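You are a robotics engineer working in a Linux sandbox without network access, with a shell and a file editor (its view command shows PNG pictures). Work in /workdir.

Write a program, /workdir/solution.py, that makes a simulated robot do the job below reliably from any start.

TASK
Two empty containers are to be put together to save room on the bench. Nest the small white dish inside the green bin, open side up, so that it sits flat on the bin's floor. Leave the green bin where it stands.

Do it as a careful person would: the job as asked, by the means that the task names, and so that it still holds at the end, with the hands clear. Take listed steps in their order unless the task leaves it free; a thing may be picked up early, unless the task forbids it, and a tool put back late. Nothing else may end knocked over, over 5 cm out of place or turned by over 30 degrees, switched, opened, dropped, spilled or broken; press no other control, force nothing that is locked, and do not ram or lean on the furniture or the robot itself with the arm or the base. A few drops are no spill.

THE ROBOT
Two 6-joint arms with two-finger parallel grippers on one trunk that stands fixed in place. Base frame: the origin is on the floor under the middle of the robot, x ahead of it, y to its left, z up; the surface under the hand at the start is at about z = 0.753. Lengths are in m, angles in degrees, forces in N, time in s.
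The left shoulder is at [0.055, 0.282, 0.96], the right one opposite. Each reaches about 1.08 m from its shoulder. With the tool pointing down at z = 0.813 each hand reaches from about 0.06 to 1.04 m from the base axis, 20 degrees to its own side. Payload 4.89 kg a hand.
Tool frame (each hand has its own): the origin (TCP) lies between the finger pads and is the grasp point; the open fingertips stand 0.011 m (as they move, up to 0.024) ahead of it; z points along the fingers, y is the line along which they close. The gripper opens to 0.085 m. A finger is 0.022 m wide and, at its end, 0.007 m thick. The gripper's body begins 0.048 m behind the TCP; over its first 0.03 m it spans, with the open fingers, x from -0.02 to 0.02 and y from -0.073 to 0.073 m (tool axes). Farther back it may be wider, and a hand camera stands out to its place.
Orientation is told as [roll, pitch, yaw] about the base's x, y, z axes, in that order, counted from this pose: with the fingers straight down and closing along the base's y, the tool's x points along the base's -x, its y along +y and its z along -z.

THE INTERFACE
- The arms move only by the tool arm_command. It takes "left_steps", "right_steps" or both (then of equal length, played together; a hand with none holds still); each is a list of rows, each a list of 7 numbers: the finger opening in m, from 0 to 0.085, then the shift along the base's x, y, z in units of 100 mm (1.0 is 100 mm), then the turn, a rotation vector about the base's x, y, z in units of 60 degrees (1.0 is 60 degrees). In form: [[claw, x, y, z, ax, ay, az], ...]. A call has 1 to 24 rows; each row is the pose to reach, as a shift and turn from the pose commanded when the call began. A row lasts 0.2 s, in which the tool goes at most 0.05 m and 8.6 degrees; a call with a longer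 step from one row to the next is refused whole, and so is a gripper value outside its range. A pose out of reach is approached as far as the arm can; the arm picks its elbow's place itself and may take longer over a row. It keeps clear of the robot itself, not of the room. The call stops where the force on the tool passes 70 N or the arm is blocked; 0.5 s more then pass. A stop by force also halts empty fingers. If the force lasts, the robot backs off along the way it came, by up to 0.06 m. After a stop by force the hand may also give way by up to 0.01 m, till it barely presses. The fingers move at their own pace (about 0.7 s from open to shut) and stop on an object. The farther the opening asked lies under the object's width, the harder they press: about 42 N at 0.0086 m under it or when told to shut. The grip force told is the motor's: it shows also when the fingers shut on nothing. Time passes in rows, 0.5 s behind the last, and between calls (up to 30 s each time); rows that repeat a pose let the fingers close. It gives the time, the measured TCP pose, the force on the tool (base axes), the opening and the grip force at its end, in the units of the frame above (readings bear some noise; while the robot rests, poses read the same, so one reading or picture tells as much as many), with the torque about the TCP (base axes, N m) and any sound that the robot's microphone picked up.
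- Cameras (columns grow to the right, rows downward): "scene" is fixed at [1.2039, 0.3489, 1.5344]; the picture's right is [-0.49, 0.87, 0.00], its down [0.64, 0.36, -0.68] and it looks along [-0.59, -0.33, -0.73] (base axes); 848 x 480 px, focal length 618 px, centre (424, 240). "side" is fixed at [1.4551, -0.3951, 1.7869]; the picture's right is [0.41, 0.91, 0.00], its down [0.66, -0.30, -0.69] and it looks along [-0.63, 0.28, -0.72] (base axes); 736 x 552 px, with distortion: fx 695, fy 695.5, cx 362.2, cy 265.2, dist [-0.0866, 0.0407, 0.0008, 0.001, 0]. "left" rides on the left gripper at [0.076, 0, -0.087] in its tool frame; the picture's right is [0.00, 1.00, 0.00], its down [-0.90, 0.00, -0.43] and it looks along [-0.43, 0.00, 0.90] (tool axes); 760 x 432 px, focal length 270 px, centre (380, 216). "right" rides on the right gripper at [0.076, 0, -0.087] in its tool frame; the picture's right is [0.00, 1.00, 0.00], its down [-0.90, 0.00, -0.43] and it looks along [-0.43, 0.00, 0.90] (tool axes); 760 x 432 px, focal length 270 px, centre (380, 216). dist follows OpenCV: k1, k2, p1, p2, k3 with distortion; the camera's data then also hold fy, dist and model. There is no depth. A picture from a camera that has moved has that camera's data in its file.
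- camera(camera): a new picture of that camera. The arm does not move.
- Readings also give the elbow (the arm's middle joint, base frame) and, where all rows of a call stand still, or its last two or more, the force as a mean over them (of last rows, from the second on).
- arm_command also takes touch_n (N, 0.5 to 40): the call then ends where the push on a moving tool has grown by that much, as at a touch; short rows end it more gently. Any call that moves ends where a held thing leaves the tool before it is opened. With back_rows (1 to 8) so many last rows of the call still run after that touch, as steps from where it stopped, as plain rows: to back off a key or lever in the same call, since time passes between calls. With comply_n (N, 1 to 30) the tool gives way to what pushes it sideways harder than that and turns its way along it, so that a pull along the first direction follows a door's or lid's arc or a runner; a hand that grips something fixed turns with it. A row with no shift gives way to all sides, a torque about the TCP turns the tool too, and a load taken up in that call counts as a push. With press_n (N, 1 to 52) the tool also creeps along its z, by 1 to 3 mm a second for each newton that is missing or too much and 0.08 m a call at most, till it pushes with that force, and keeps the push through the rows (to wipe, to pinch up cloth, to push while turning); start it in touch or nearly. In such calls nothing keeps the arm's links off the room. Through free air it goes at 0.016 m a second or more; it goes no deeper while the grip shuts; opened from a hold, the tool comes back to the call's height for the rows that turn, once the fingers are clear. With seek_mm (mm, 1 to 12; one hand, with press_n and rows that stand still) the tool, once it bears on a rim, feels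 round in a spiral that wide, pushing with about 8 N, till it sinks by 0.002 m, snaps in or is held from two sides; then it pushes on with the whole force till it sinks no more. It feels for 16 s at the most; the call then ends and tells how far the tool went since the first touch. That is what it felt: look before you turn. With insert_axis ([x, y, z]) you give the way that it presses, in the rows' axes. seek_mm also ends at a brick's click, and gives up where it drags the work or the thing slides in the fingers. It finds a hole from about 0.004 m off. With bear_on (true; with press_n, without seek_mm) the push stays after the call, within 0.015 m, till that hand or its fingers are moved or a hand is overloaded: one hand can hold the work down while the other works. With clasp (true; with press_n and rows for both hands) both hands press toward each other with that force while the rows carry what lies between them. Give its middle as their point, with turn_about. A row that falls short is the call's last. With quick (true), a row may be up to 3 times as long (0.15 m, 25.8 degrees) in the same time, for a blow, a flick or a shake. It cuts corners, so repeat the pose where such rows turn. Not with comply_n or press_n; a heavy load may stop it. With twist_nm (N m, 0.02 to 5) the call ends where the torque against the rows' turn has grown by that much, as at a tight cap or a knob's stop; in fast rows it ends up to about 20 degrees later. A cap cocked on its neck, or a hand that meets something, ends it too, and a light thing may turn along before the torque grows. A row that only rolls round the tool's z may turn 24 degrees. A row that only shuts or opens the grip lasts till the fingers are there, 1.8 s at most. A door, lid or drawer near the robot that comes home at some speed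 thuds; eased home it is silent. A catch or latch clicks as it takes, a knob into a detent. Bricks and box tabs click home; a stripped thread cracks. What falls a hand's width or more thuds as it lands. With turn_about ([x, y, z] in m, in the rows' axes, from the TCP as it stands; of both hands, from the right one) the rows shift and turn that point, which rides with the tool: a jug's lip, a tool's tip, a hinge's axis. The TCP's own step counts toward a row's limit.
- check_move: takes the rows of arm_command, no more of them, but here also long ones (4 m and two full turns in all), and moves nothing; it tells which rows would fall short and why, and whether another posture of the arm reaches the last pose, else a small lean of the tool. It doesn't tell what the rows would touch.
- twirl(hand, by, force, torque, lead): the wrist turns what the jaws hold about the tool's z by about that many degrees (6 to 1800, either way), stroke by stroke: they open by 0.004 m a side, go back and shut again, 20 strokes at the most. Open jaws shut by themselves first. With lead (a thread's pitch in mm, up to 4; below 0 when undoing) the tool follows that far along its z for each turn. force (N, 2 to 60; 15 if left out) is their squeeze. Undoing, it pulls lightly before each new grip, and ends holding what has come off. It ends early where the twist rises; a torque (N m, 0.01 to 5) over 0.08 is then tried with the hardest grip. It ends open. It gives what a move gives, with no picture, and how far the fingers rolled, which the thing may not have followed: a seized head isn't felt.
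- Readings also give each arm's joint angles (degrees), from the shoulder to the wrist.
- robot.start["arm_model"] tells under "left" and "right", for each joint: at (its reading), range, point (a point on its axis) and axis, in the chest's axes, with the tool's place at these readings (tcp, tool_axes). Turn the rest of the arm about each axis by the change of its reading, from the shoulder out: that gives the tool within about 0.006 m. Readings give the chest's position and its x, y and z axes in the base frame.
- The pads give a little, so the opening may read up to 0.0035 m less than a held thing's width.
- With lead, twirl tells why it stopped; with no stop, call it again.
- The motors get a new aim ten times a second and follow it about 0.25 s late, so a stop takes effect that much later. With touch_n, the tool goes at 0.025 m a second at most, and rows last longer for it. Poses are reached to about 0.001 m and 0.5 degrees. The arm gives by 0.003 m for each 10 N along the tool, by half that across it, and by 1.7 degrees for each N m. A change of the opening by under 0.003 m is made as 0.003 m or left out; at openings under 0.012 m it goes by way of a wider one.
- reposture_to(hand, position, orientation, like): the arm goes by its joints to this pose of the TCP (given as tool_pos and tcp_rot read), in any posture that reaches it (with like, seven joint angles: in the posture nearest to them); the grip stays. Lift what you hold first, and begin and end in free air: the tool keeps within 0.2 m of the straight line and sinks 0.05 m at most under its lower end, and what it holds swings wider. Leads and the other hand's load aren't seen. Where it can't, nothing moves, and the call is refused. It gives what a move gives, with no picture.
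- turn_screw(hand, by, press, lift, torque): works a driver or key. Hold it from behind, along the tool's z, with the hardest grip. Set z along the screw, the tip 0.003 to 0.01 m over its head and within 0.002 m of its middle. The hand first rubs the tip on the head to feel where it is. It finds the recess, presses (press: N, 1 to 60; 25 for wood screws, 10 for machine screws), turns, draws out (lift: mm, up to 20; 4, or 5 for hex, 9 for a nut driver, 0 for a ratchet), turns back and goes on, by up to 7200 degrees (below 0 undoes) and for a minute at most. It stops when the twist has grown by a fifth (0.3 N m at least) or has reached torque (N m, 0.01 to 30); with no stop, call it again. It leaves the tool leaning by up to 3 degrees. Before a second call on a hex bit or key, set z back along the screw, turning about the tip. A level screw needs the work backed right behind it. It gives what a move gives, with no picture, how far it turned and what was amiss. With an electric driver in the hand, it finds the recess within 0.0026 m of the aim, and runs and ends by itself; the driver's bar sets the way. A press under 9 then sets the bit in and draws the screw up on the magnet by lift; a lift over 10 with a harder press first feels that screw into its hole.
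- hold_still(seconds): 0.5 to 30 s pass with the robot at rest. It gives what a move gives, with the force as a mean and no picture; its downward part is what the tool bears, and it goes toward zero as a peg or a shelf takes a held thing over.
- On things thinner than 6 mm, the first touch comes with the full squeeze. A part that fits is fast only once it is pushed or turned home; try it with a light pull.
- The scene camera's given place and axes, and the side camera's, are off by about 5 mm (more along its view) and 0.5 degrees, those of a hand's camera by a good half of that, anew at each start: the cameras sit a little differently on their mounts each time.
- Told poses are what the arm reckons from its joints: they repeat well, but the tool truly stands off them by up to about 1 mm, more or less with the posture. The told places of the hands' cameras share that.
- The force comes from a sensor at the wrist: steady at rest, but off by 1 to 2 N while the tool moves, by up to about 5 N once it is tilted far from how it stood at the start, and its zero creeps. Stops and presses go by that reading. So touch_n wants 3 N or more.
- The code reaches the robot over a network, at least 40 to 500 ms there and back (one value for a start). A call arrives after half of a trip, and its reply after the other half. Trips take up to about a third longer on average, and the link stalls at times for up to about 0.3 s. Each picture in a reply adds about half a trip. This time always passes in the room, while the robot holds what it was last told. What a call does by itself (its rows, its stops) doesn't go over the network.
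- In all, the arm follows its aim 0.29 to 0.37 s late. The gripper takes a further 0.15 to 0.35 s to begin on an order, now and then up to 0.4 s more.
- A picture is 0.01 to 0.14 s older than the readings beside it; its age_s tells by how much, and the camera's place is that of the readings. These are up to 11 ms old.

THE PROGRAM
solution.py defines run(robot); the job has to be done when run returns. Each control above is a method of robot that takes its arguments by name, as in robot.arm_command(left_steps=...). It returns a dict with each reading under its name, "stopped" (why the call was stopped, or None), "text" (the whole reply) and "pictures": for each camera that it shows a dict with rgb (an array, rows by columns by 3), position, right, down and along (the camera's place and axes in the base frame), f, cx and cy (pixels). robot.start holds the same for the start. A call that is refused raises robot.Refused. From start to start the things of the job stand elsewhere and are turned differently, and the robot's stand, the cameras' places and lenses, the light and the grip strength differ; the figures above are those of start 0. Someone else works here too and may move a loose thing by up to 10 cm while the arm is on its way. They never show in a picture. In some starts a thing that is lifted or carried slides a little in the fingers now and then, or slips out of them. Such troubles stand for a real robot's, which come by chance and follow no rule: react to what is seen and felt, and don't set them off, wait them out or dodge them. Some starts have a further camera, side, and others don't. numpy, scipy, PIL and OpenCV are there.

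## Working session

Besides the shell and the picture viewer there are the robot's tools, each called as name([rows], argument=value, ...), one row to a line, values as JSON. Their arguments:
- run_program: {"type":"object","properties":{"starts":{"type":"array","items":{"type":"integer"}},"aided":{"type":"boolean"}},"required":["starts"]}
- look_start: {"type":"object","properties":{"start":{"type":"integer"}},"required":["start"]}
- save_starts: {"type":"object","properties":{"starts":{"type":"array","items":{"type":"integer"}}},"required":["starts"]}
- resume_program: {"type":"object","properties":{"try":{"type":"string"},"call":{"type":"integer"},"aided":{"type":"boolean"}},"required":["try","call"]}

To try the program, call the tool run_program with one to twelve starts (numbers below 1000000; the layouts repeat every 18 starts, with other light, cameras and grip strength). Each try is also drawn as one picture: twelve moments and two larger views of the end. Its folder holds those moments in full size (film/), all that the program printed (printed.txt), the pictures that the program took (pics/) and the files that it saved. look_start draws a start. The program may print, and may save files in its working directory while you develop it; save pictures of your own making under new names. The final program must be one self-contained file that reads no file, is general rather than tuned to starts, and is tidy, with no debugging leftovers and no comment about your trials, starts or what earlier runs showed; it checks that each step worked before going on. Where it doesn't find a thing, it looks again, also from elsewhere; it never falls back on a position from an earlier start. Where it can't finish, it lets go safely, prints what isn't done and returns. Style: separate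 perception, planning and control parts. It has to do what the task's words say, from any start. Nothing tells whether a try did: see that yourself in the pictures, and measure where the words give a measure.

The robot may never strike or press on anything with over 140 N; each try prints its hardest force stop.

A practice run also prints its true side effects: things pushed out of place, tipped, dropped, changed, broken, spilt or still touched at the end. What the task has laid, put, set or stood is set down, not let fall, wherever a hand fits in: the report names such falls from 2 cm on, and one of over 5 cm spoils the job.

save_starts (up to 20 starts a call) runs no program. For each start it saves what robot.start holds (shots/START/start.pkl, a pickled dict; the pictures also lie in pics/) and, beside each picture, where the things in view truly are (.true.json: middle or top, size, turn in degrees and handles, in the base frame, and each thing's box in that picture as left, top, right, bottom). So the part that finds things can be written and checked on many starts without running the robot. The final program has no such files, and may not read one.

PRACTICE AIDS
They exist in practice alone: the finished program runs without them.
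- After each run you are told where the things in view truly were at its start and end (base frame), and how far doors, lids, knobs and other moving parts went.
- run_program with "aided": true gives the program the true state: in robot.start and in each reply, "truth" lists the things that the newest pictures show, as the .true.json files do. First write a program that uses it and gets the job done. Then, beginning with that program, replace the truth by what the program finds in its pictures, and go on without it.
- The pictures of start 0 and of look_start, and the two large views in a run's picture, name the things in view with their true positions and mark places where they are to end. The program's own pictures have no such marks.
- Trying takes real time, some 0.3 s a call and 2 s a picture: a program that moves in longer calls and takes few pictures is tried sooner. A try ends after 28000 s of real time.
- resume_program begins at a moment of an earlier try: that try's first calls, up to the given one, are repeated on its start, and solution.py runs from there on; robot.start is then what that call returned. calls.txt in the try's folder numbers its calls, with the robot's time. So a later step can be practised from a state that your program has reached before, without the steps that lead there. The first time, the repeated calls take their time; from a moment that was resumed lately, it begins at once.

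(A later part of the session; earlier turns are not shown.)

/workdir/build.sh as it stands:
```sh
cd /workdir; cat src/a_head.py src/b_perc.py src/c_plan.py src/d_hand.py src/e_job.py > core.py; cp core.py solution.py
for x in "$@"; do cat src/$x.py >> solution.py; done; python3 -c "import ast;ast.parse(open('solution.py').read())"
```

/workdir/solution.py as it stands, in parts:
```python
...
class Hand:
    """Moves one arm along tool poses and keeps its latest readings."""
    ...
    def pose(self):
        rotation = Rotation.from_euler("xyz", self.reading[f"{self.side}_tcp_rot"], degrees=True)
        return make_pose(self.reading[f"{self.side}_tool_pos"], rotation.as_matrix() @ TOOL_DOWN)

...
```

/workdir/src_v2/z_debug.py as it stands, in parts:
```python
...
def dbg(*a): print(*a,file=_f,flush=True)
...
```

run_program(starts=[84,85,86,87,88,89,99,100,105,106,117,123], aided=false)

```text
start 84: the program ran to its end; ended at 71 s after 27 calls; force stops 0; side effects: none; picture: runs/028_start84/film.png
truly, at the start (base frame, m): screw dish middle [0.822, 0.07, 0.762], turned -23.0 degrees; green tested bin top [0.87, -0.089, 0.755], turned 78.0 degrees; tester mains plug middle [0.655, -0.288, 0.819], turned -180.0 degrees; tester lid middle [0.589, 0.238, 0.834], turned to -0.0 degrees (shut 0.0, open 100.0); supply mains plug middle [0.555, -0.288, 0.819], turned -180.0 degrees; circuit board tester middle [0.588, 0.28, 0.796], turned 90.0 degrees; test button middle [0.598, 0.355, 0.807], slid to -0.0 (shut 0.0, open 0.004); supply mains cord middle [0.512, 0.241, 0.761]; tester power switch middle [0.598, 0.393, 0.808], turned to -12.0 degrees (shut -12.0, open 12.0); red reject bin middle [0.65, 0.055, 0.783], turned 91.0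 degrees; ink pad middle [0.815, -0.242, 0.761], turned 90.0 degrees; circuit board middle [0.651, 0.056, 0.762], turned -177.0 degrees; tester mains cord middle [0.575, -0.077, 0.766]; inspection stamp middle [0.95, -0.235, 0.792], turned -180.0 degrees; circuit board middle [0.801, 0.346, 0.771], turned 96.0 degrees; silicone key strip middle [0.857, 0.211, 0.768], turned 179.0 degrees
truly, at the end (base frame, m): screw dish middle [0.851, -0.086, 0.766], turned -12.0 degrees; green tested bin top [0.87, -0.089, 0.755], turned 78.0 degrees; green tested bin middle [0.87, -0.089, 0.783], turned 78.0 degrees; inspection stamp middle [0.95, -0.235, 0.792], turned -180.0 degrees; ink pad middle [0.815, -0.242, 0.761], turned 90.0 degrees; tester lid middle [0.589, 0.238, 0.834], turned to -0.0 degrees (shut 0.0, open 100.0); test button middle [0.598, 0.355, 0.807], slid to -0.0 (shut 0.0, open 0.004); tester power switch middle [0.598, 0.393, 0.808], turned to -12.0 degrees (shut -12.0, open 12.0); circuit board tester middle [0.588, 0.28, 0.796], turned 90.0 degrees; red reject bin middle [0.65, 0.055, 0.783], turned 91.0 degrees; silicone key strip middle [0.857, 0.167, 0.768], turned 177.0 degrees; tester mains plug middle [0.655, -0.288, 0.819], turned -180.0 degrees; circuit board middle [0.651, 0.056, 0.762], turned -177.0 degrees; silicone key strip middle [0.861, 0.189, 0.768], turned 177.0 degrees; supply mains cord middle [0.512, 0.241, 0.761]; tester mains cord middle [0.575, -0.077, 0.766]
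truly, parts that move: tester lid turns from 0 (shut) to 100 (open) degrees: -0 at the start, -0 to -0 on the way, -0 at the end; test button slides from 0 (shut) to 4 (open) mm: -0 at the start, -0 to -0 on the way, -0 at the end; tester power switch turns from -12 (shut) to 12 (open) degrees: -12 at the start, -12 to -12 on the way, -12 at the end
Done: the white dish lies flat in the green bin, open side up.

start 85: the program ran to its end; ended at 72 s after 27 calls; force stops 0; side effects: none; picture: runs/028_start85/film.png
truly, at the start (base frame, m): screw dish middle [0.869, -0.043, 0.762], turned 9.0 degrees; green tested bin top [0.85, -0.15, 0.755], turned 90.0 degrees; tester mains plug middle [0.655, -0.338, 0.819], turned -180.0 degrees; supply mains plug middle [0.555, -0.338, 0.819], turned -180.0 degrees; tester lid middle [0.589, 0.188, 0.834], turned to -0.0 degrees (shut 0.0, open 100.0); circuit board tester middle [0.588, 0.23, 0.796], turned 90.0 degrees; test button middle [0.598, 0.305, 0.807], slid to -0.0 (shut 0.0, open 0.004); supply mains cord middle [0.512, 0.191, 0.761]; tester power switch middle [0.598, 0.343, 0.808], turned to -12.0 degrees (shut -12.0, open 12.0); ink pad middle [0.815, -0.292, 0.761], turned 90.0 degrees; tester mains cord middle [0.575, -0.127, 0.766]; red reject bin middle [0.65, 0.005, 0.783], turned 91.0 degrees; circuit board middle [0.651, 0.006, 0.762], turned -177.0 degrees; green tested bin middle [0.85, -0.15, 0.783], turned 90.0 degrees; inspection stamp middle [0.95, -0.285, 0.792], turned -180.0 degrees; circuit board middle [0.801, 0.296, 0.771], turned 96.0 degrees
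truly, at the end (base frame, m): screw dish middle [0.87, -0.151, 0.766], turned 0.0 degrees; green tested bin top [0.85, -0.15, 0.755], turned 90.0 degrees; green tested bin middle [0.85, -0.15, 0.783], turned 90.0 degrees; inspection stamp middle [0.95, -0.285, 0.792], turned -180.0 degrees; ink pad middle [0.815, -0.292, 0.761], turned 90.0 degrees; tester lid middle [0.589, 0.188, 0.834], turned to -0.0 degrees (shut 0.0, open 100.0); test button middle [0.598, 0.305, 0.807], slid to -0.0 (shut 0.0, open 0.004); tester power switch middle [0.598, 0.343, 0.808], turned to -12.0 degrees (shut -12.0, open 12.0); tester mains plug middle [0.655, -0.338, 0.819], turned -180.0 degrees; red reject bin middle [0.65, 0.005, 0.783], turned 91.0 degrees; silicone key strip middle [0.857, 0.117, 0.768], turned 177.0 degrees; circuit board tester middle [0.588, 0.23, 0.796], turned 90.0 degrees; circuit board middle [0.651, 0.006, 0.762], turned -177.0 degrees; silicone key strip middle [0.861, 0.139, 0.768], turned 177.0 degrees; tester mains cord middle [0.575, -0.127, 0.766]; supply mains cord middle [0.512, 0.191, 0.761]
truly, parts that move: tester lid turns from 0 (shut) to 100 (open) degrees: -0 at the start, -0 to -0 on the way, -0 at the end; test button slides from 0 (shut) to 4 (open) mm: -0 at the start, -0 to -0 on the way, -0 at the end; tester power switch turns from -12 (shut) to 12 (open) degrees: -12 at the start, -12 to -12 on the way, -12 at the end
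Done: the white dish lies flat in the green bin, open side up.

start 86: the program ran to its end; ended at 78 s after 28 calls; force stops 0; side effects: none; picture: runs/028_start86/film.png
truly, at the start (base frame, m): screw dish middle [0.822, 0.067, 0.762], turned 71.0 degrees; green tested bin top [0.887, -0.106, 0.755], turned -85.0 degrees; tester lid middle [0.589, 0.238, 0.834], turned to -0.0 degrees (shut 0.0, open 100.0); circuit board tester middle [0.588, 0.28, 0.796], turned 90.0 degrees; test button middle [0.598, 0.355, 0.807], slid to -0.0 (shut 0.0, open 0.004); supply mains cord middle [0.512, 0.241, 0.761]; red reject bin middle [0.65, 0.055, 0.783], turned 91.0 degrees; tester mains plug middle [0.655, -0.288, 0.819], turned 180.0 degrees; supply mains plug middle [0.555, -0.288, 0.819], turned 180.0 degrees; circuit board middle [0.651, 0.055, 0.762], turned -177.0 degrees; tester power switch middle [0.599, 0.393, 0.808], turned to -12.0 degrees (shut -12.0, open 12.0); silicone key strip middle [0.857, 0.167, 0.768], turned 177.0 degrees; silicone key strip middle [0.857, 0.211, 0.768], turned 179.0 degrees; silicone key strip middle [0.861, 0.189, 0.768], turned 177.0 degrees; circuit board middle [0.801, 0.346, 0.771], turned 96.0 degrees; key strip tray middle [0.86, 0.2, 0.771], turned 88.0 degrees
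truly, at the end (base frame, m): screw dish middle [0.908, -0.102, 0.766], turned 5.0 degrees; green tested bin top [0.887, -0.106, 0.755], turned -85.0 degrees; green tested bin middle [0.887, -0.106, 0.783], turned -85.0 degrees; tester lid middle [0.589, 0.238, 0.834], turned to -0.0 degrees (shut 0.0, open 100.0); test button middle [0.598, 0.355, 0.807], slid to -0.0 (shut 0.0, open 0.004); tester power switch middle [0.599, 0.393, 0.808], turned to -12.0 degrees (shut -12.0, open 12.0); inspection stamp middle [0.95, -0.235, 0.792], turned -180.0 degrees; circuit board tester middle [0.588, 0.28, 0.796], turned 90.0 degrees; ink pad middle [0.815, -0.242, 0.761], turned 90.0 degrees; supply mains cord middle [0.512, 0.241, 0.761]; tester mains plug middle [0.655, -0.288, 0.819], turned 180.0 degrees; circuit board middle [0.801, 0.346, 0.771], turned 96.0 degrees; red reject bin middle [0.65, 0.055, 0.783], turned 91.0 degrees; silicone key strip middle [0.857, 0.167, 0.768], turned 177.0 degrees; circuit board middle [0.651, 0.055, 0.762], turned -177.0 degrees; silicone key strip middle [0.861, 0.189, 0.768], turned 177.0 degrees
truly, parts that move: tester lid turns from 0 (shut) to 100 (open) degrees: -0 at the start, -0 to -0 on the way, -0 at the end; test button slides from 0 (shut) to 4 (open) mm: -0 at the start, -0 to -0 on the way, -0 at the end; tester power switch turns from -12 (shut) to 12 (open) degrees: -12 at the start, -12 to -12 on the way, -12 at the end
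Done: the white dish lies flat in the green bin, open side up.

start 87: the program ran to its end; ended at 131 s after 45 calls; force stops 0; side effects: none; picture: runs/028_start87/film.png
truly, at the start (base frame, m): screw dish middle [0.922, 0.059, 0.762], turned -134.0 degrees; green tested bin top [0.891, -0.089, 0.755], turned 76.0 degrees; tester lid middle [0.639, 0.238, 0.834], turned to -0.0 degrees (shut 0.0, open 100.0); circuit board tester middle [0.638, 0.28, 0.796], turned 90.0 degrees; test button middle [0.648, 0.355, 0.807], slid to -0.0 (shut 0.0, open 0.004); supply mains cord middle [0.562, 0.241, 0.761]; supply mains plug middle [0.605, -0.288, 0.819], turned -180.0 degrees; tester power switch middle [0.648, 0.393, 0.808], turned to -12.0 degrees (shut -12.0, open 12.0); tester mains plug middle [0.705, -0.288, 0.819], turned -180.0 degrees; red reject bin middle [0.7, 0.055, 0.783], turned 91.0 degrees; circuit board middle [0.701, 0.056, 0.762], turned -177.0 degrees; circuit board middle [0.851, 0.346, 0.771], turned 96.0 degrees; tester mains cord middle [0.625, -0.077, 0.766]
truly, at the end (base frame, m): screw dish middle [0.914, -0.099, 0.766], turned 176.0 degrees; green tested bin top [0.891, -0.089, 0.755], turned 76.0 degrees; green tested bin middle [0.891, -0.089, 0.783], turned 76.0 degrees; red reject bin middle [0.7, 0.055, 0.783], turned 91.0 degrees; circuit board middle [0.701, 0.056, 0.762], turned -177.0 degrees; tester mains cord middle [0.625, -0.077, 0.766]; silicone key strip middle [0.907, 0.167, 0.768], turned 177.0 degrees; ink pad middle [0.865, -0.242, 0.761], turned 90.0 degrees; tester mains plug middle [0.705, -0.288, 0.819], turned -180.0 degrees; silicone key strip middle [0.911, 0.189,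 0.768], turned 177.0 degrees; key strip tray middle [0.91, 0.2, 0.771], turned 88.0 degrees; silicone key strip middle [0.907, 0.211, 0.768], turned 179.0 degrees; tester lid middle [0.639, 0.238, 0.834], turned to -0.0 degrees (shut 0.0, open 100.0); inspection stamp middle [1.0, -0.235, 0.792], turned -180.0 degrees; supply mains plug middle [0.605, -0.288, 0.819], turned -180.0 degrees; silicone key strip middle [0.913, 0.233, 0.768], turned 178.0 degrees
truly, parts that move: tester lid turns from 0 (shut) to 100 (open) degrees: -0 at the start, -0 to -0 on the way, -0 at the end; test button slides from 0 (shut) to 4 (open) mm: -0 at the start, -0 to -0 on the way, -0 at the end; tester power switch turns from -12 (shut) to 12 (open) degrees: -12 at the start, -12 to -12 on the way, -12 at the end; spring test pins slides from 0 (shut) to 2 (open) mm: -0 at the start, -0 to -0 on the way, -0 at the end
Done: the white dish lies flat in the green bin, open side up.

start 88: the program ran to its end; ended at 79 s after 27 calls; force stops 0; side effects: none; picture: runs/028_start88/film.png
truly, at the start (base frame, m): screw dish middle [0.834, 0.066, 0.762], turned 11.0 degrees; green tested bin top [0.931, -0.066, 0.755], turned 100.0 degrees; tester mains plug middle [0.655, -0.288, 0.819], turned 180.0 degrees; supply mains plug middle [0.555, -0.288, 0.819], turned 180.0 degrees; tester lid middle [0.589, 0.238, 0.834], turned to -0.0 degrees (shut 0.0, open 100.0); ink pad middle [0.815, -0.242, 0.761], turned 90.0 degrees; tester mains cord middle [0.575, -0.077, 0.766]; circuit board tester middle [0.588, 0.28, 0.796], turned 90.0 degrees; supply mains cord middle [0.512, 0.241, 0.761]; test button middle [0.598, 0.355, 0.807], slid to -0.0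 (shut 0.0, open 0.004); inspection stamp middle [0.95, -0.235, 0.792], turned -180.0 degrees; tester power switch middle [0.599, 0.393, 0.808], turned to -12.0 degrees (shut -12.0, open 12.0); red reject bin middle [0.65, 0.055, 0.783], turned 91.0 degrees; circuit board middle [0.651, 0.055, 0.762], turned -177.0 degrees; green tested bin middle [0.931, -0.066, 0.783], turned 100.0 degrees
truly, at the end (base frame, m): screw dish middle [0.93, -0.066, 0.766], turned -80.0 degrees; green tested bin top [0.931, -0.066, 0.755], turned 100.0 degrees; green tested bin middle [0.931, -0.066, 0.783], turned 100.0 degrees; inspection stamp middle [0.95, -0.235, 0.792], turned -180.0 degrees; ink pad middle [0.815, -0.242, 0.761], turned 90.0 degrees; tester lid middle [0.589, 0.238, 0.834], turned to -0.0 degrees (shut 0.0, open 100.0); test button middle [0.598, 0.355, 0.807], slid to -0.0 (shut 0.0, open 0.004); tester power switch middle [0.599, 0.393, 0.808], turned to -12.0 degrees (shut -12.0, open 12.0); tester mains plug middle [0.655, -0.288, 0.819], turned 180.0 degrees; silicone key strip middle [0.857, 0.167, 0.768], turned 177.0 degrees; red reject bin middle [0.65, 0.055, 0.783], turned 91.0 degrees; circuit board middle [0.651, 0.055, 0.762], turned -177.0 degrees; circuit board tester middle [0.588, 0.28, 0.796], turned 90.0 degrees; silicone key strip middle [0.861, 0.189, 0.768], turned 177.0 degrees; key strip tray middle [0.86, 0.2, 0.771], turned 88.0 degrees; tester mains cord middle [0.575, -0.077, 0.766]
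truly, parts that move: tester lid turns from 0 (shut) to 100 (open) degrees: -0 at the start, -0 to -0 on the way, -0 at the end; test button slides from 0 (shut) to 4 (open) mm: -0 at the start, -0 to -0 on the way, -0 at the end; tester power switch turns from -12 (shut) to 12 (open) degrees: -12 at the start, -12 to -12 on the way, -12 at the end
Done: the white dish lies flat in the green bin, open side up.

start 89: the program ran to its end; ended at 134 s after 50 calls; force stops 0; side effects: none; picture: runs/028_start89/film.png
truly, at the start (base frame, m): screw dish middle [0.867, 0.064, 0.762], turned -3.0 degrees; green tested bin top [0.851, -0.062, 0.755], turned 95.0 degrees; tester lid middle [0.539, 0.238, 0.834], turned to -0.0 degrees (shut 0.0, open 100.0); tester mains plug middle [0.605, -0.288, 0.819], turned 180.0 degrees; circuit board tester middle [0.538, 0.28, 0.796], turned 90.0 degrees; test button middle [0.548, 0.355, 0.807], slid to -0.0 (shut 0.0, open 0.004); supply mains plug middle [0.505, -0.288, 0.819], turned 180.0 degrees; supply mains cord middle [0.462, 0.241, 0.761]; tester power switch middle [0.549, 0.393, 0.808], turned to -12.0 degrees (shut -12.0, open 12.0); red reject bin middle [0.6, 0.055, 0.783], turned 91.0 degrees; circuit board middle [0.601, 0.055, 0.762], turned -177.0 degrees; ink pad middle [0.765, -0.242, 0.761], turned 90.0 degrees; tester mains cord middle [0.525, -0.077, 0.766]; circuit board middle [0.751, 0.346, 0.771], turned 96.0 degrees; silicone key strip middle [0.807, 0.211, 0.768], turned 179.0 degrees; inspection stamp middle [0.9, -0.235, 0.792], turned -180.0 degrees
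truly, at the end (base frame, m): screw dish middle [0.87, -0.059, 0.766], turned 5.0 degrees; green tested bin top [0.851, -0.062, 0.755], turned 95.0 degrees; green tested bin middle [0.851, -0.062, 0.783], turned 95.0 degrees; inspection stamp middle [0.9, -0.235, 0.792], turned -180.0 degrees; tester lid middle [0.539, 0.238, 0.834], turned to -0.0 degrees (shut 0.0, open 100.0); test button middle [0.548, 0.355, 0.807], slid to -0.0 (shut 0.0, open 0.004); tester power switch middle [0.549, 0.393, 0.808], turned to -12.0 degrees (shut -12.0, open 12.0); ink pad middle [0.765, -0.242, 0.761], turned 90.0 degrees; circuit board tester middle [0.538, 0.28, 0.796], turned 90.0 degrees; silicone key strip middle [0.807, 0.167, 0.768], turned 177.0 degrees; silicone key strip middle [0.811, 0.189, 0.768], turned 177.0 degrees; supply mains cord middle [0.462, 0.241, 0.761]; key strip tray middle [0.81, 0.2, 0.771], turned 88.0 degrees; red reject bin middle [0.6, 0.055, 0.783], turned 91.0 degrees; silicone key strip middle [0.807, 0.211, 0.768], turned 179.0 degrees; lot card middle [0.934, 0.2, 0.761], turned 90.0 degrees
truly, parts that move: tester lid turns from 0 (shut) to 100 (open) degrees: -0 at the start, -0 to -0 on the way, -0 at the end; test button slides from 0 (shut) to 4 (open) mm: -0 at the start, -0 to -0 on the way, -0 at the end; tester power switch turns from -12 (shut) to 12 (open) degrees: -12 at the start, -12 to -12 on the way, -12 at the end
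Done: the white dish lies flat in the green bin, open side up.

start 99: the program ran to its end; ended at 108 s after 40 calls; force stops 0; side effects: none; picture: runs/028_start99/film.png
truly, at the start (base frame, m): screw dish middle [0.899, 0.073, 0.762], turned -2.0 degrees; green tested bin top [0.929, -0.093, 0.755], turned 77.0 degrees; supply mains plug middle [0.555, -0.288, 0.819], turned 180.0 degrees; tester mains plug middle [0.655, -0.288, 0.819], turned 180.0 degrees; tester lid middle [0.589, 0.238, 0.834], turned to -0.0 degrees (shut 0.0, open 100.0); tester mains cord middle [0.575, -0.077, 0.766]; circuit board tester middle [0.588, 0.28, 0.796], turned 90.0 degrees; test button middle [0.598, 0.355, 0.807], slid to -0.0 (shut 0.0, open 0.004); tester power switch middle [0.599, 0.393, 0.808], turned to -12.0 degrees (shut -12.0, open 12.0); supply mains cord middle [0.512, 0.241, 0.761]; red reject bin middle [0.65, 0.055, 0.783], turned 91.0 degrees; circuit board middle [0.651, 0.055, 0.762], turned -177.0 degrees; ink pad middle [0.815, -0.242, 0.761], turned 90.0 degrees; circuit board middle [0.801, 0.346, 0.771], turned 96.0 degrees; silicone key strip middle [0.857, 0.211, 0.768], turned 179.0 degrees; silicone key strip middle [0.857, 0.167, 0.768], turned 177.0 degrees
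truly, at the end (base frame, m): screw dish middle [0.905, -0.089, 0.766], turned -14.0 degrees; green tested bin top [0.929, -0.093, 0.755], turned 77.0 degrees; green tested bin middle [0.929, -0.093, 0.783], turned 77.0 degrees; inspection stamp middle [0.95, -0.235, 0.792], turned -180.0 degrees; ink pad middle [0.815, -0.242, 0.761], turned 90.0 degrees; tester lid middle [0.589, 0.238, 0.834], turned to -0.0 degrees (shut 0.0, open 100.0); test button middle [0.598, 0.355, 0.807], slid to -0.0 (shut 0.0, open 0.004); tester power switch middle [0.599, 0.393, 0.808], turned to -12.0 degrees (shut -12.0, open 12.0); tester mains plug middle [0.655, -0.288, 0.819], turned 180.0 degrees; circuit board tester middle [0.588, 0.28, 0.796], turned 90.0 degrees; red reject bin middle [0.65, 0.055, 0.783], turned 91.0 degrees; silicone key strip middle [0.857, 0.167, 0.768], turned 177.0 degrees; circuit board middle [0.651, 0.055, 0.762], turned -177.0 degrees; supply mains cord middle [0.512, 0.241, 0.761]; silicone key strip middle [0.861, 0.189, 0.768], turned 177.0 degrees; tester mains cord middle [0.575, -0.077, 0.766]
truly, parts that move: tester lid turns from 0 (shut) to 100 (open) degrees: -0 at the start, -0 to -0 on the way, -0 at the end; test button slides from 0 (shut) to 4 (open) mm: -0 at the start, -0 to -0 on the way, -0 at the end; tester power switch turns from -12 (shut) to 12 (open) degrees: -12 at the start, -12 to -12 on the way, -12 at the end
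Done: the white dish lies flat in the green bin, open side up.

start 100: the program ran to its end; ended at 121 s after 40 calls; force stops 0; side effects: none; picture: runs/028_start100/film.png
truly, at the start (base frame, m): screw dish middle [0.971, 0.078, 0.762], turned -90.0 degrees; green tested bin top [0.9, -0.05, 0.755], turned 90.0 degrees; tester lid middle [0.639, 0.288, 0.834], turned to -0.0 degrees (shut 0.0, open 100.0); test button middle [0.648, 0.405, 0.807], slid to -0.0 (shut 0.0, open 0.004); circuit board tester middle [0.638, 0.33, 0.796], turned 90.0 degrees; tester power switch middle [0.649, 0.443, 0.808], turned to -12.0 degrees (shut -12.0, open 12.0); supply mains plug middle [0.605, -0.238, 0.819], turned 180.0 degrees; supply mains cord middle [0.562, 0.291, 0.761]; tester mains plug middle [0.705, -0.238, 0.819], turned 180.0 degrees; circuit board middle [0.851, 0.396, 0.771], turned 96.0 degrees; red reject bin middle [0.7, 0.105, 0.783], turned 91.0 degrees; silicone key strip middle [0.907, 0.261, 0.768], turned 179.0 degrees; silicone key strip middle [0.913, 0.283, 0.768], turned 178.0 degrees; circuit board middle [0.701, 0.105, 0.762], turned -177.0 degrees; circuit board middle [0.904, 0.401, 0.772], turned -86.0 degrees; silicone key strip middle [0.911, 0.239, 0.768], turned 177.0 degrees
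truly, at the end (base frame, m): screw dish middle [0.9, -0.049, 0.766], turned -90.0 degrees; green tested bin top [0.9, -0.05, 0.755], turned 90.0 degrees; green tested bin middle [0.9, -0.05, 0.783], turned 90.0 degrees; red reject bin middle [0.7, 0.105, 0.783], turned 91.0 degrees; circuit board middle [0.701, 0.105, 0.762], turned -177.0 degrees; tester mains cord middle [0.625, -0.027, 0.766]; ink pad middle [0.865, -0.192, 0.761], turned 90.0 degrees; supply mains plug middle [0.605, -0.238, 0.819], turned 180.0 degrees; tester mains plug middle [0.705, -0.238, 0.819], turned 180.0 degrees; silicone key strip middle [0.907, 0.217, 0.768], turned 177.0 degrees; inspection stamp middle [1.0, -0.185, 0.792], turned -180.0 degrees; silicone key strip middle [0.911, 0.239, 0.768], turned 177.0 degrees; key strip tray middle [0.91, 0.25, 0.771], turned 88.0 degrees; silicone key strip middle [0.907, 0.261, 0.768], turned 179.0 degrees; silicone key strip middle [0.913, 0.283, 0.768], turned 178.0 degrees; tester lid middle [0.639, 0.288, 0.834], turned to -0.0 degrees (shut 0.0, open 100.0)
truly, parts that move: tester lid turns from 0 (shut) to 100 (open) degrees: -0 at the start, -0 to -0 on the way, -0 at the end; test button slides from 0 (shut) to 4 (open) mm: -0 at the start, -0 to -0 on the way, -0 at the end; tester power switch turns from -12 (shut) to 12 (open) degrees: -12 at the start, -12 to -12 on the way, -12 at the end
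Done: the white dish lies flat in the green bin, open side up.

start 105: the program ran to its end; ended at 86 s after 27 calls; force stops 0; side effects: none; picture: runs/028_start105/film.png
truly, at the start (base frame, m): screw dish middle [0.922, 0.059, 0.762], turned -134.0 degrees; green tested bin top [0.891, -0.089, 0.755], turned 76.0 degrees; tester lid middle [0.639, 0.238, 0.834], turned to -0.0 degrees (shut 0.0, open 100.0); test button middle [0.648, 0.355, 0.807], slid to -0.0 (shut 0.0, open 0.004); circuit board tester middle [0.638, 0.28, 0.796], turned 90.0 degrees; supply mains plug middle [0.605, -0.288, 0.819], turned 180.0 degrees; tester power switch middle [0.649, 0.393, 0.808], turned to -12.0 degrees (shut -12.0, open 12.0); supply mains cord middle [0.562, 0.241, 0.761]; tester mains plug middle [0.705, -0.288, 0.819], turned 180.0 degrees; red reject bin middle [0.7, 0.055, 0.783], turned 91.0 degrees; circuit board middle [0.701, 0.055, 0.762], turned -177.0 degrees; tester mains cord middle [0.625, -0.077, 0.766]; circuit board middle [0.851, 0.346, 0.771], turned 96.0 degrees; silicone key strip middle [0.907, 0.211, 0.768], turned 179.0 degrees; silicone key strip middle [0.913, 0.233, 0.768], turned 178.0 degrees; silicone key strip middle [0.911, 0.189, 0.768], turned 177.0 degrees
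truly, at the end (base frame, m): screw dish middle [0.896, -0.089, 0.766], turned -104.0 degrees; green tested bin top [0.891, -0.089, 0.755], turned 76.0 degrees; green tested bin middle [0.891, -0.089, 0.783], turned 76.0 degrees; ink pad middle [0.865, -0.242, 0.761], turned 90.0 degrees; tester power switch middle [0.649, 0.393, 0.808], turned to -12.0 degrees (shut -12.0, open 12.0); inspection stamp middle [1.0, -0.235, 0.792], turned -180.0 degrees; test button middle [0.648, 0.355, 0.807], slid to -0.0 (shut 0.0, open 0.004); tester lid middle [0.639, 0.238, 0.834], turned to -0.0 degrees (shut 0.0, open 100.0); tester mains plug middle [0.705, -0.288, 0.819], turned 180.0 degrees; red reject bin middle [0.7, 0.055, 0.783], turned 91.0 degrees; circuit board tester middle [0.638, 0.28, 0.796], turned 90.0 degrees; circuit board middle [0.701, 0.055, 0.762], turned -177.0 degrees; tester mains cord middle [0.625, -0.077, 0.766]; silicone key strip middle [0.907, 0.167, 0.768], turned 177.0 degrees; supply mains cord middle [0.562, 0.241, 0.761]; silicone key strip middle [0.911, 0.189, 0.768], turned 177.0 degrees
truly, parts that move: tester lid turns from 0 (shut) to 100 (open) degrees: -0 at the start, -0 to -0 on the way, -0 at the end; test button slides from 0 (shut) to 4 (open) mm: -0 at the start, -0 to -0 on the way, -0 at the end; tester power switch turns from -12 (shut) to 12 (open) degrees: -12 at the start, -12 to -12 on the way, -12 at the end
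Done: the white dish lies flat in the green bin, open side up.

start 106: the program ran to its end; ended at 76 s after 27 calls; force stops 0; side effects: none; picture: runs/028_start106/film.png
truly, at the start (base frame, m): screw dish middle [0.834, 0.066, 0.762], turned 11.0 degrees; green tested bin top [0.931, -0.066, 0.755], turned 100.0 degrees; supply mains plug middle [0.555, -0.288, 0.819], turned 180.0 degrees; tester mains plug middle [0.655, -0.288, 0.819], turned 180.0 degrees; tester lid middle [0.589, 0.238, 0.834], turned to -0.0 degrees (shut 0.0, open 100.0); test button middle [0.598, 0.355, 0.807], slid to -0.0 (shut 0.0, open 0.004); tester power switch middle [0.599, 0.393, 0.808], turned to -12.0 degrees (shut -12.0, open 12.0); circuit board tester middle [0.588, 0.28, 0.796], turned 90.0 degrees; tester mains cord middle [0.575, -0.077, 0.766]; supply mains cord middle [0.512, 0.241, 0.761]; ink pad middle [0.815, -0.242, 0.761], turned 90.0 degrees; circuit board middle [0.801, 0.346, 0.771], turned 96.0 degrees; red reject bin middle [0.65, 0.055, 0.783], turned 91.0 degrees; circuit board middle [0.822, 0.426, 0.777], turned 38.0 degrees; circuit board middle [0.854, 0.351, 0.772], turned -86.0 degrees; broad dust brush middle [0.739, 0.54, 0.768], turned -88.0 degrees
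truly, at the end (base frame, m): screw dish middle [0.933, -0.065, 0.766], turned 100.0 degrees; green tested bin top [0.931, -0.066, 0.755], turned 100.0 degrees; green tested bin middle [0.931, -0.066, 0.783], turned 100.0 degrees; inspection stamp middle [0.95, -0.235, 0.792], turned -180.0 degrees; ink pad middle [0.815, -0.242, 0.761], turned 90.0 degrees; tester power switch middle [0.599, 0.393, 0.808], turned to -12.0 degrees (shut -12.0, open 12.0); tester mains plug middle [0.655, -0.288, 0.819], turned 180.0 degrees; test button middle [0.598, 0.355, 0.807], slid to -0.0 (shut 0.0, open 0.004); silicone key strip middle [0.857, 0.167, 0.768], turned 177.0 degrees; red reject bin middle [0.65, 0.055, 0.783], turned 91.0 degrees; circuit board middle [0.651, 0.055, 0.762], turned -177.0 degrees; silicone key strip middle [0.861, 0.189, 0.768], turned 177.0 degrees; key strip tray middle [0.86, 0.2, 0.771], turned 88.0 degrees; tester mains cord middle [0.575, -0.077, 0.766]; tester lid middle [0.589, 0.238, 0.834], turned to -0.0 degrees (shut 0.0, open 100.0); silicone key strip middle [0.857, 0.211, 0.768], turned 179.0 degrees
truly, parts that move: tester lid turns from 0 (shut) to 100 (open) degrees: -0 at the start, -0 to -0 on the way, -0 at the end; test button slides from 0 (shut) to 4 (open) mm: -0 at the start, -0 to -0 on the way, -0 at the end; tester power switch turns from -12 (shut) to 12 (open) degrees: -12 at the start, -12 to -12 on the way, -12 at the end; counter reset button slides from 0 (shut) to 4 (open) mm: -0 at the start, -0 to -0 on the way, -0 at the end
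Done: the white dish lies flat in the green bin, open side up.

start 117: the program ran to its end; ended at 124 s after 49 calls; force stops 0; side effects: none; picture: runs/028_start117/film.png
truly, at the start (base frame, m): screw dish middle [0.899, 0.073, 0.762], turned -2.0 degrees; green tested bin top [0.929, -0.093, 0.755], turned 77.0 degrees; tester lid middle [0.589, 0.238, 0.834], turned to -0.0 degrees (shut 0.0, open 100.0); supply mains plug middle [0.555, -0.288, 0.819], turned -180.0 degrees; tester mains plug middle [0.655, -0.288, 0.819], turned -180.0 degrees; test button middle [0.598, 0.355, 0.807], slid to -0.0 (shut 0.0, open 0.004); tester power switch middle [0.598, 0.393, 0.808], turned to -12.0 degrees (shut -12.0, open 12.0); circuit board tester middle [0.588, 0.28, 0.796], turned 90.0 degrees; circuit board middle [0.801, 0.346, 0.771], turned 96.0 degrees; supply mains cord middle [0.512, 0.241, 0.761]; circuit board middle [0.854, 0.352, 0.772], turned -86.0 degrees; circuit board middle [0.821, 0.426, 0.777], turned 38.0 degrees; silicone key strip middle [0.863, 0.233, 0.768], turned 178.0 degrees; circuit board middle [0.877, 0.354, 0.784], turned 65.0 degrees; silicone key strip middle [0.857, 0.211, 0.768], turned 179.0 degrees; silicone key strip middle [0.861, 0.189, 0.768], turned 177.0 degrees
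truly, at the end (base frame, m): screw dish middle [0.948, -0.098, 0.766], turned -13.0 degrees; green tested bin top [0.929, -0.093, 0.755], turned 77.0 degrees; green tested bin middle [0.929, -0.093, 0.783], turned 77.0 degrees; inspection stamp middle [0.95, -0.235, 0.792], turned -180.0 degrees; ink pad middle [0.815, -0.242, 0.761], turned 90.0 degrees; tester power switch middle [0.598, 0.393, 0.808], turned to -12.0 degrees (shut -12.0, open 12.0); test button middle [0.598, 0.355, 0.807], slid to -0.0 (shut 0.0, open 0.004); tester lid middle [0.589, 0.238, 0.834], turned to -0.0 degrees (shut 0.0, open 100.0); tester mains plug middle [0.655, -0.288, 0.819], turned -180.0 degrees; circuit board tester middle [0.588, 0.28, 0.796], turned 90.0 degrees; broad dust brush middle [0.739, 0.54, 0.768], turned -88.0 degrees; red reject bin middle [0.65, 0.055, 0.783], turned 91.0 degrees; circuit board middle [0.821, 0.426, 0.777], turned 38.0 degrees; silicone key strip middle [0.857, 0.167, 0.768], turned 177.0 degrees; circuit board middle [0.801, 0.346, 0.771], turned 96.0 degrees; circuit board middle [0.651, 0.056, 0.762], turned -177.0 degrees
truly, parts that move: tester lid turns from 0 (shut) to 100 (open) degrees: -0 at the start, -0 to -0 on the way, -0 at the end; test button slides from 0 (shut) to 4 (open) mm: -0 at the start, -0 to -0 on the way, -0 at the end; tester power switch turns from -12 (shut) to 12 (open) degrees: -12 at the start, -12 to -12 on the way, -12 at the end
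Done: the white dish lies flat in the green bin, open side up.

start 123: the program ran to its end; ended at 71 s after 27 calls; force stops 0; side effects: none; picture: runs/028_start123/film.png
truly, at the start (base frame, m): screw dish middle [0.922, 0.059, 0.762], turned -134.0 degrees; green tested bin top [0.891, -0.089, 0.755], turned 76.0 degrees; tester lid middle [0.639, 0.238, 0.834], turned to -0.0 degrees (shut 0.0, open 100.0); supply mains plug middle [0.605, -0.288, 0.819], turned 180.0 degrees; supply mains cord middle [0.562, 0.241, 0.761]; circuit board tester middle [0.638, 0.28, 0.796], turned 90.0 degrees; tester mains plug middle [0.705, -0.288, 0.819], turned 180.0 degrees; test button middle [0.648, 0.355, 0.807], slid to -0.0 (shut 0.0, open 0.004); tester power switch middle [0.649, 0.393, 0.808], turned to -12.0 degrees (shut -12.0, open 12.0); tester mains cord middle [0.625, -0.077, 0.766]; red reject bin middle [0.7, 0.055, 0.783], turned 91.0 degrees; circuit board middle [0.701, 0.055, 0.762], turned -177.0 degrees
truly, at the end (base frame, m): screw dish middle [0.895, -0.091, 0.766], turned -104.0 degrees; green tested bin top [0.891, -0.089, 0.755], turned 76.0 degrees; green tested bin middle [0.891, -0.089, 0.783], turned 76.0 degrees; ink pad middle [0.865, -0.242, 0.761], turned 90.0 degrees; inspection stamp middle [1.0, -0.235, 0.792], turned -180.0 degrees; tester mains plug middle [0.705, -0.288, 0.819], turned 180.0 degrees; red reject bin middle [0.7, 0.055, 0.783], turned 91.0 degrees; circuit board middle [0.701, 0.055, 0.762], turned -177.0 degrees; tester mains cord middle [0.625, -0.077, 0.766]; tester lid middle [0.639, 0.238, 0.834], turned to -0.0 degrees (shut 0.0, open 100.0); silicone key strip middle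 [0.907, 0.167, 0.768], turned 177.0 degrees; test button middle [0.648, 0.355, 0.807], slid to -0.0 (shut 0.0, open 0.004); tester power switch middle [0.649, 0.393, 0.808], turned to -12.0 degrees (shut -12.0, open 12.0); silicone key strip middle [0.911, 0.189, 0.768], turned 177.0 degrees; supply mains plug middle [0.605, -0.288, 0.819], turned 180.0 degrees; circuit board tester middle [0.638, 0.28, 0.796], turned 90.0 degrees
truly, parts that move: tester lid turns from 0 (shut) to 100 (open) degrees: -0 at the start, -0 to -0 on the way, -0 at the end; test button slides from 0 (shut) to 4 (open) mm: -0 at the start, -0 to -0 on the way, -0 at the end; tester power switch turns from -12 (shut) to 12 (open) degrees: -12 at the start, -12 to -12 on the way, -12 at the end
Done: the white dish lies flat in the green bin, open side up.
```

View /workdir/runs/027_start80/film.png

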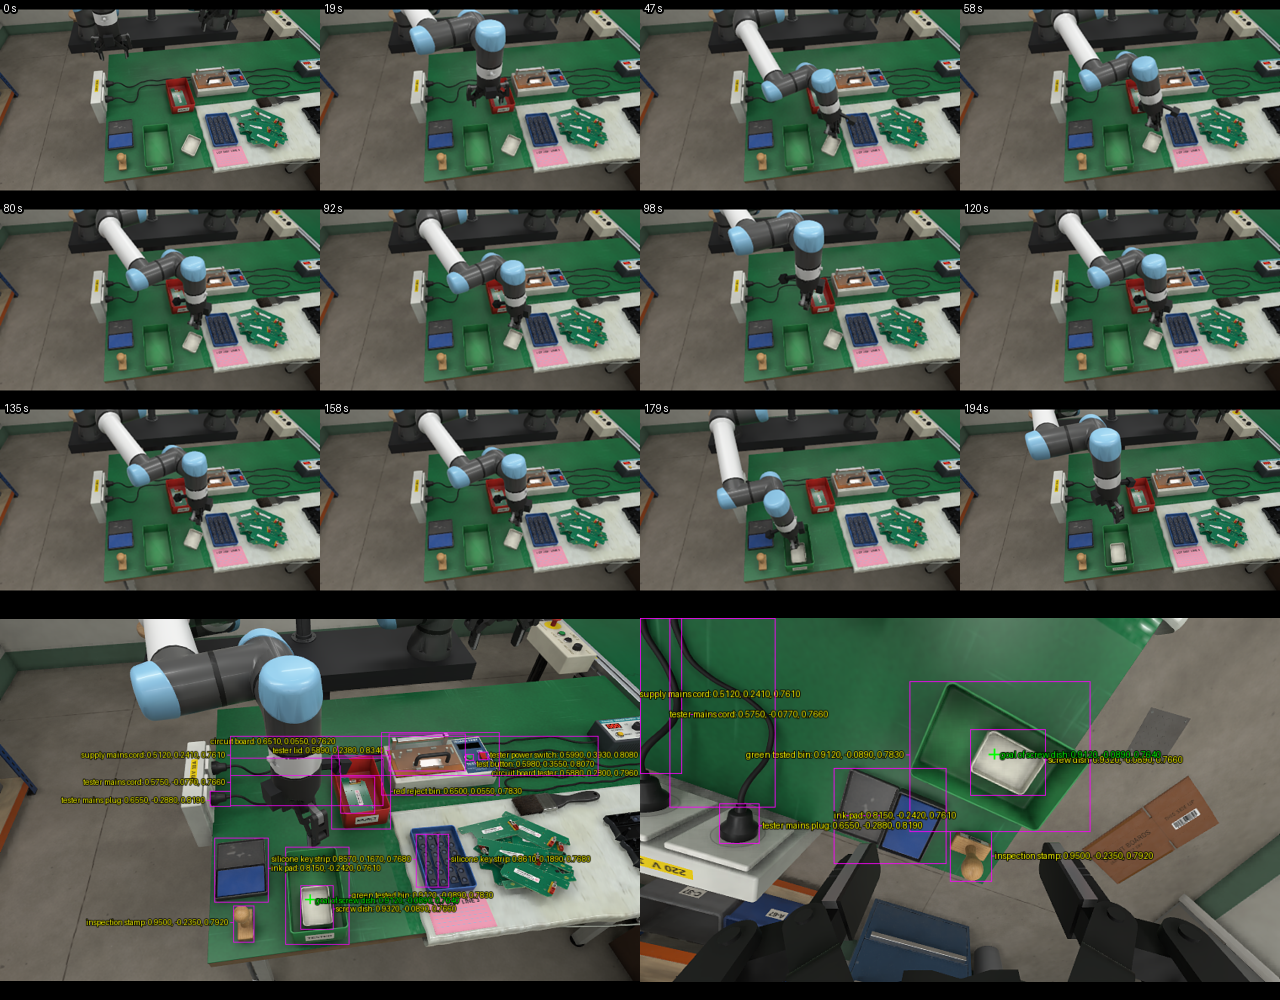

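```bash
cd /workdir; for s in 75 77 79 80; do echo == $s; cut -c1-130 runs/027_start$s/calls.txt | head -80 | awk '{printf "%s | ", $0} END{print ""}' | cut -c1-1500; done
```

```text
== 75
1 13.1 s arm_command | 2 16.5 s arm_command | 3 16.6 s camera | 4 19.7 s arm_command | 5 19.9 s camera | 6 23.0 s arm_command | 7 23.1 s camera | 8 38.9 s arm_command | 9 39.0 s camera | 10 42.6 s arm_command | 11 42.7 s camera | 12 45.7 s arm_command | 13 48.3 s arm_command | 14 48.4 s camera | 15 51.5 s arm_command | 16 51.7 s camera | 17 54.8 s arm_command | 18 55.0 s camera | 19 70.1 s arm_command | 20 74.0 s arm_command | 21 74.1 s camera | 22 77.3 s arm_command | 23 77.4 s camera | 24 80.5 s arm_command | 25 80.7 s camera | 26 97.5 s arm_command | 27 97.6 s camera | 28 101.2 s arm_command | 29 101.3 s camera | 30 104.1 s arm_command | 31 104.2 s camera | 32 106.8 s arm_command | 33 109.0 s arm_command | 34 111.3 s arm_command | 35 113.6 s arm_command | 36 116.4 s arm_command | 37 116.5 s camera | 38 119.7 s arm_command | 39 119.8 s camera | 40 122.9 s arm_command | 41 123.1 s camera | 42 138.9 s arm_command | 43 140.8 s arm_command | 44 141.0 s camera | 45 144.5 s arm_command | 46 144.7 s camera | 47 147.4 s arm_command | 48 147.6 s camera | 49 149.9 s arm_command | 50 153.6 s arm_command | 51 153.8 s camera | 52 156.7 s arm_command | 53 156.9 s camera | 54 161.9 s arm_command | 55 163.1 s arm_command | 56 165.3 s arm_command | 57 169.0 s arm_command | 58 171.5 s arm_command | 59 171.6 s camera | 60 174.7 s arm_command | 61 174.9 s camera | 62 178.0 s arm_command | 63 178.1 s camera | 
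== 77
1 12.3 s arm_command | 2 13.7 s arm_command | 3 16.8 s arm_command | 4 17.0 s camera | 5 20.1 s arm_command | 6 20.2 s camera | 7 23.4 s arm_command | 8 23.6 s camera | 9 39.9 s arm_command | 10 40.0 s camera | 11 43.5 s arm_command | 12 43.7 s camera | 13 46.7 s arm_command | 14 49.1 s arm_command | 15 49.2 s camera | 16 52.4 s arm_command | 17 52.5 s camera | 18 55.7 s arm_command | 19 55.8 s camera | 20 71.0 s arm_command | 21 71.2 s camera | 22 74.7 s arm_command | 23 74.8 s camera | 24 77.6 s arm_command | 25 77.7 s camera | 26 80.2 s arm_command | 27 84.0 s arm_command | 28 84.1 s camera | 29 87.3 s arm_command | 30 87.4 s camera | 31 92.6 s arm_command | 32 94.5 s arm_command | 33 98.3 s arm_command | 34 100.3 s arm_command | 35 100.5 s camera | 36 103.6 s arm_command | 37 103.7 s camera | 38 106.9 s arm_command | 39 107.1 s camera | 
== 79
1 12.6 s arm_command | 2 14.1 s arm_command | 3 17.4 s arm_command | 4 17.8 s camera | 5 21.1 s arm_command | 6 21.5 s camera | 7 24.9 s arm_command | 8 25.3 s camera | 9 41.9 s arm_command | 10 42.3 s camera | 11 46.1 s arm_command | 12 46.4 s camera | 13 49.4 s arm_command | 14 49.8 s camera | 15 52.3 s arm_command | 16 56.2 s arm_command | 17 56.5 s camera | 18 59.0 s arm_command | 19 61.4 s arm_command | 20 62.9 s arm_command | 21 65.3 s arm_command | 22 65.6 s camera | 23 69.0 s arm_command | 24 69.4 s camera | 25 72.8 s arm_command | 26 73.2 s camera | 27 85.5 s arm_command | 28 85.9 s camera | 29 88.8 s arm_command | 30 89.1 s camera | 31 98.6 s arm_command | 32 99.0 s camera | 33 103.4 s arm_command | 34 103.7 s camera | 35 107.1 s arm_command | 36 107.4 s camera | 37 110.3 s arm_command | 38 114.2 s arm_command | 39 114.5 s camera | 40 117.7 s arm_command | 41 118.0 s camera | 42 123.1 s arm_command | 43 125.5 s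 arm_command | 44 128.9 s arm_command | 45 131.0 s arm_command | 46 131.3 s camera | 47 134.7 s arm_command | 48 135.1 s camera | 49 138.5 s arm_command | 50 138.8 s camera | 
== 80
1 13.2 s arm_command | 2 16.1 s arm_command | 3 16.2 s camera | 4 19.2 s arm_command | 5 19.3 s camera | 6 22.4 s arm_command | 7 22.5 s camera | 8 40.9 s arm_command | 9 43.2 s arm_command | 10 43.3 s camera | 11 46.7 s arm_command | 12 46.8 s camera | 13 49.4 s arm_command | 14 49.5 s camera | 15 52.0 s arm_command | 16 54.7 s arm_command | 17 56.8 s arm_command | 18 58.4 s arm_command | 19 61.4 s arm_command | 20 61.4 s camera | 21 64.5 s arm_command | 22 64.5 s camera | 23 67.5 s arm_command | 24 67.6 s camera | 25 80.5 s arm_command | 26 80.5 s camera | 27 84.0 s arm_command | 28 84.1 s camera | 29 86.7 s arm_command | 30 86.9 s camera | 31 89.3 s arm_command | 32 92.0 s arm_command | 33 94.1 s arm_command | 34 95.8 s arm_command | 35 97.9 s arm_command | 36 98.0 s camera | 37 101.0 s arm_command | 38 101.1 s camera | 39 104.1 s arm_command | 40 104.2 s camera | 41 119.5 s arm_command | 42 119.6 s camera | 43 123.1 s arm_command | 44 123.1 s camera | 45 125.8 s arm_command | 46 125.9 s camera | 47 128.3 s arm_command | 48 129.9 s arm_command | 49 132.4 s arm_command | 50 135.2 s arm_command | 51 137.3 s arm_command | 52 137.4 s camera | 53 140.4 s arm_command | 54 140.5 s camera | 55 143.5 s arm_command | 56 143.6 s camera | 57 158.5 s arm_command | 58 158.6 s camera | 59 162.0 s arm_command | 60 162.1 s camera | 61 164.7 s arm_command | 62 164.8 s camera | 63 167.2 s arm_command | 64 170.9 s arm_command | 65 171.0 s camera | 66 174.2 s arm_command | 67 174.3 s camera | 
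```

```bash
cd /workdir; cp solution.py final_candidate.py; md5sum solution.py; cat >> src/z_debug.py <<'E'
_holds=Hand.holds
def _h(s,w):
    r=_holds(s,w);dbg('   holds',r,'t',s.reading['t'],'gap',s.reading[s.side+'_finger_gap'],'grip',s.reading[s.side+'_gripper_force'],'z',s.pose[2,3],'' if r else s.reading['text'][-160:].replace('\n',' / '));return r
Hand.holds=_h
E
sh build.sh z_debug
```

```text
ad5637665e3105edb1eb88fb0baf17f6  solution.py
```

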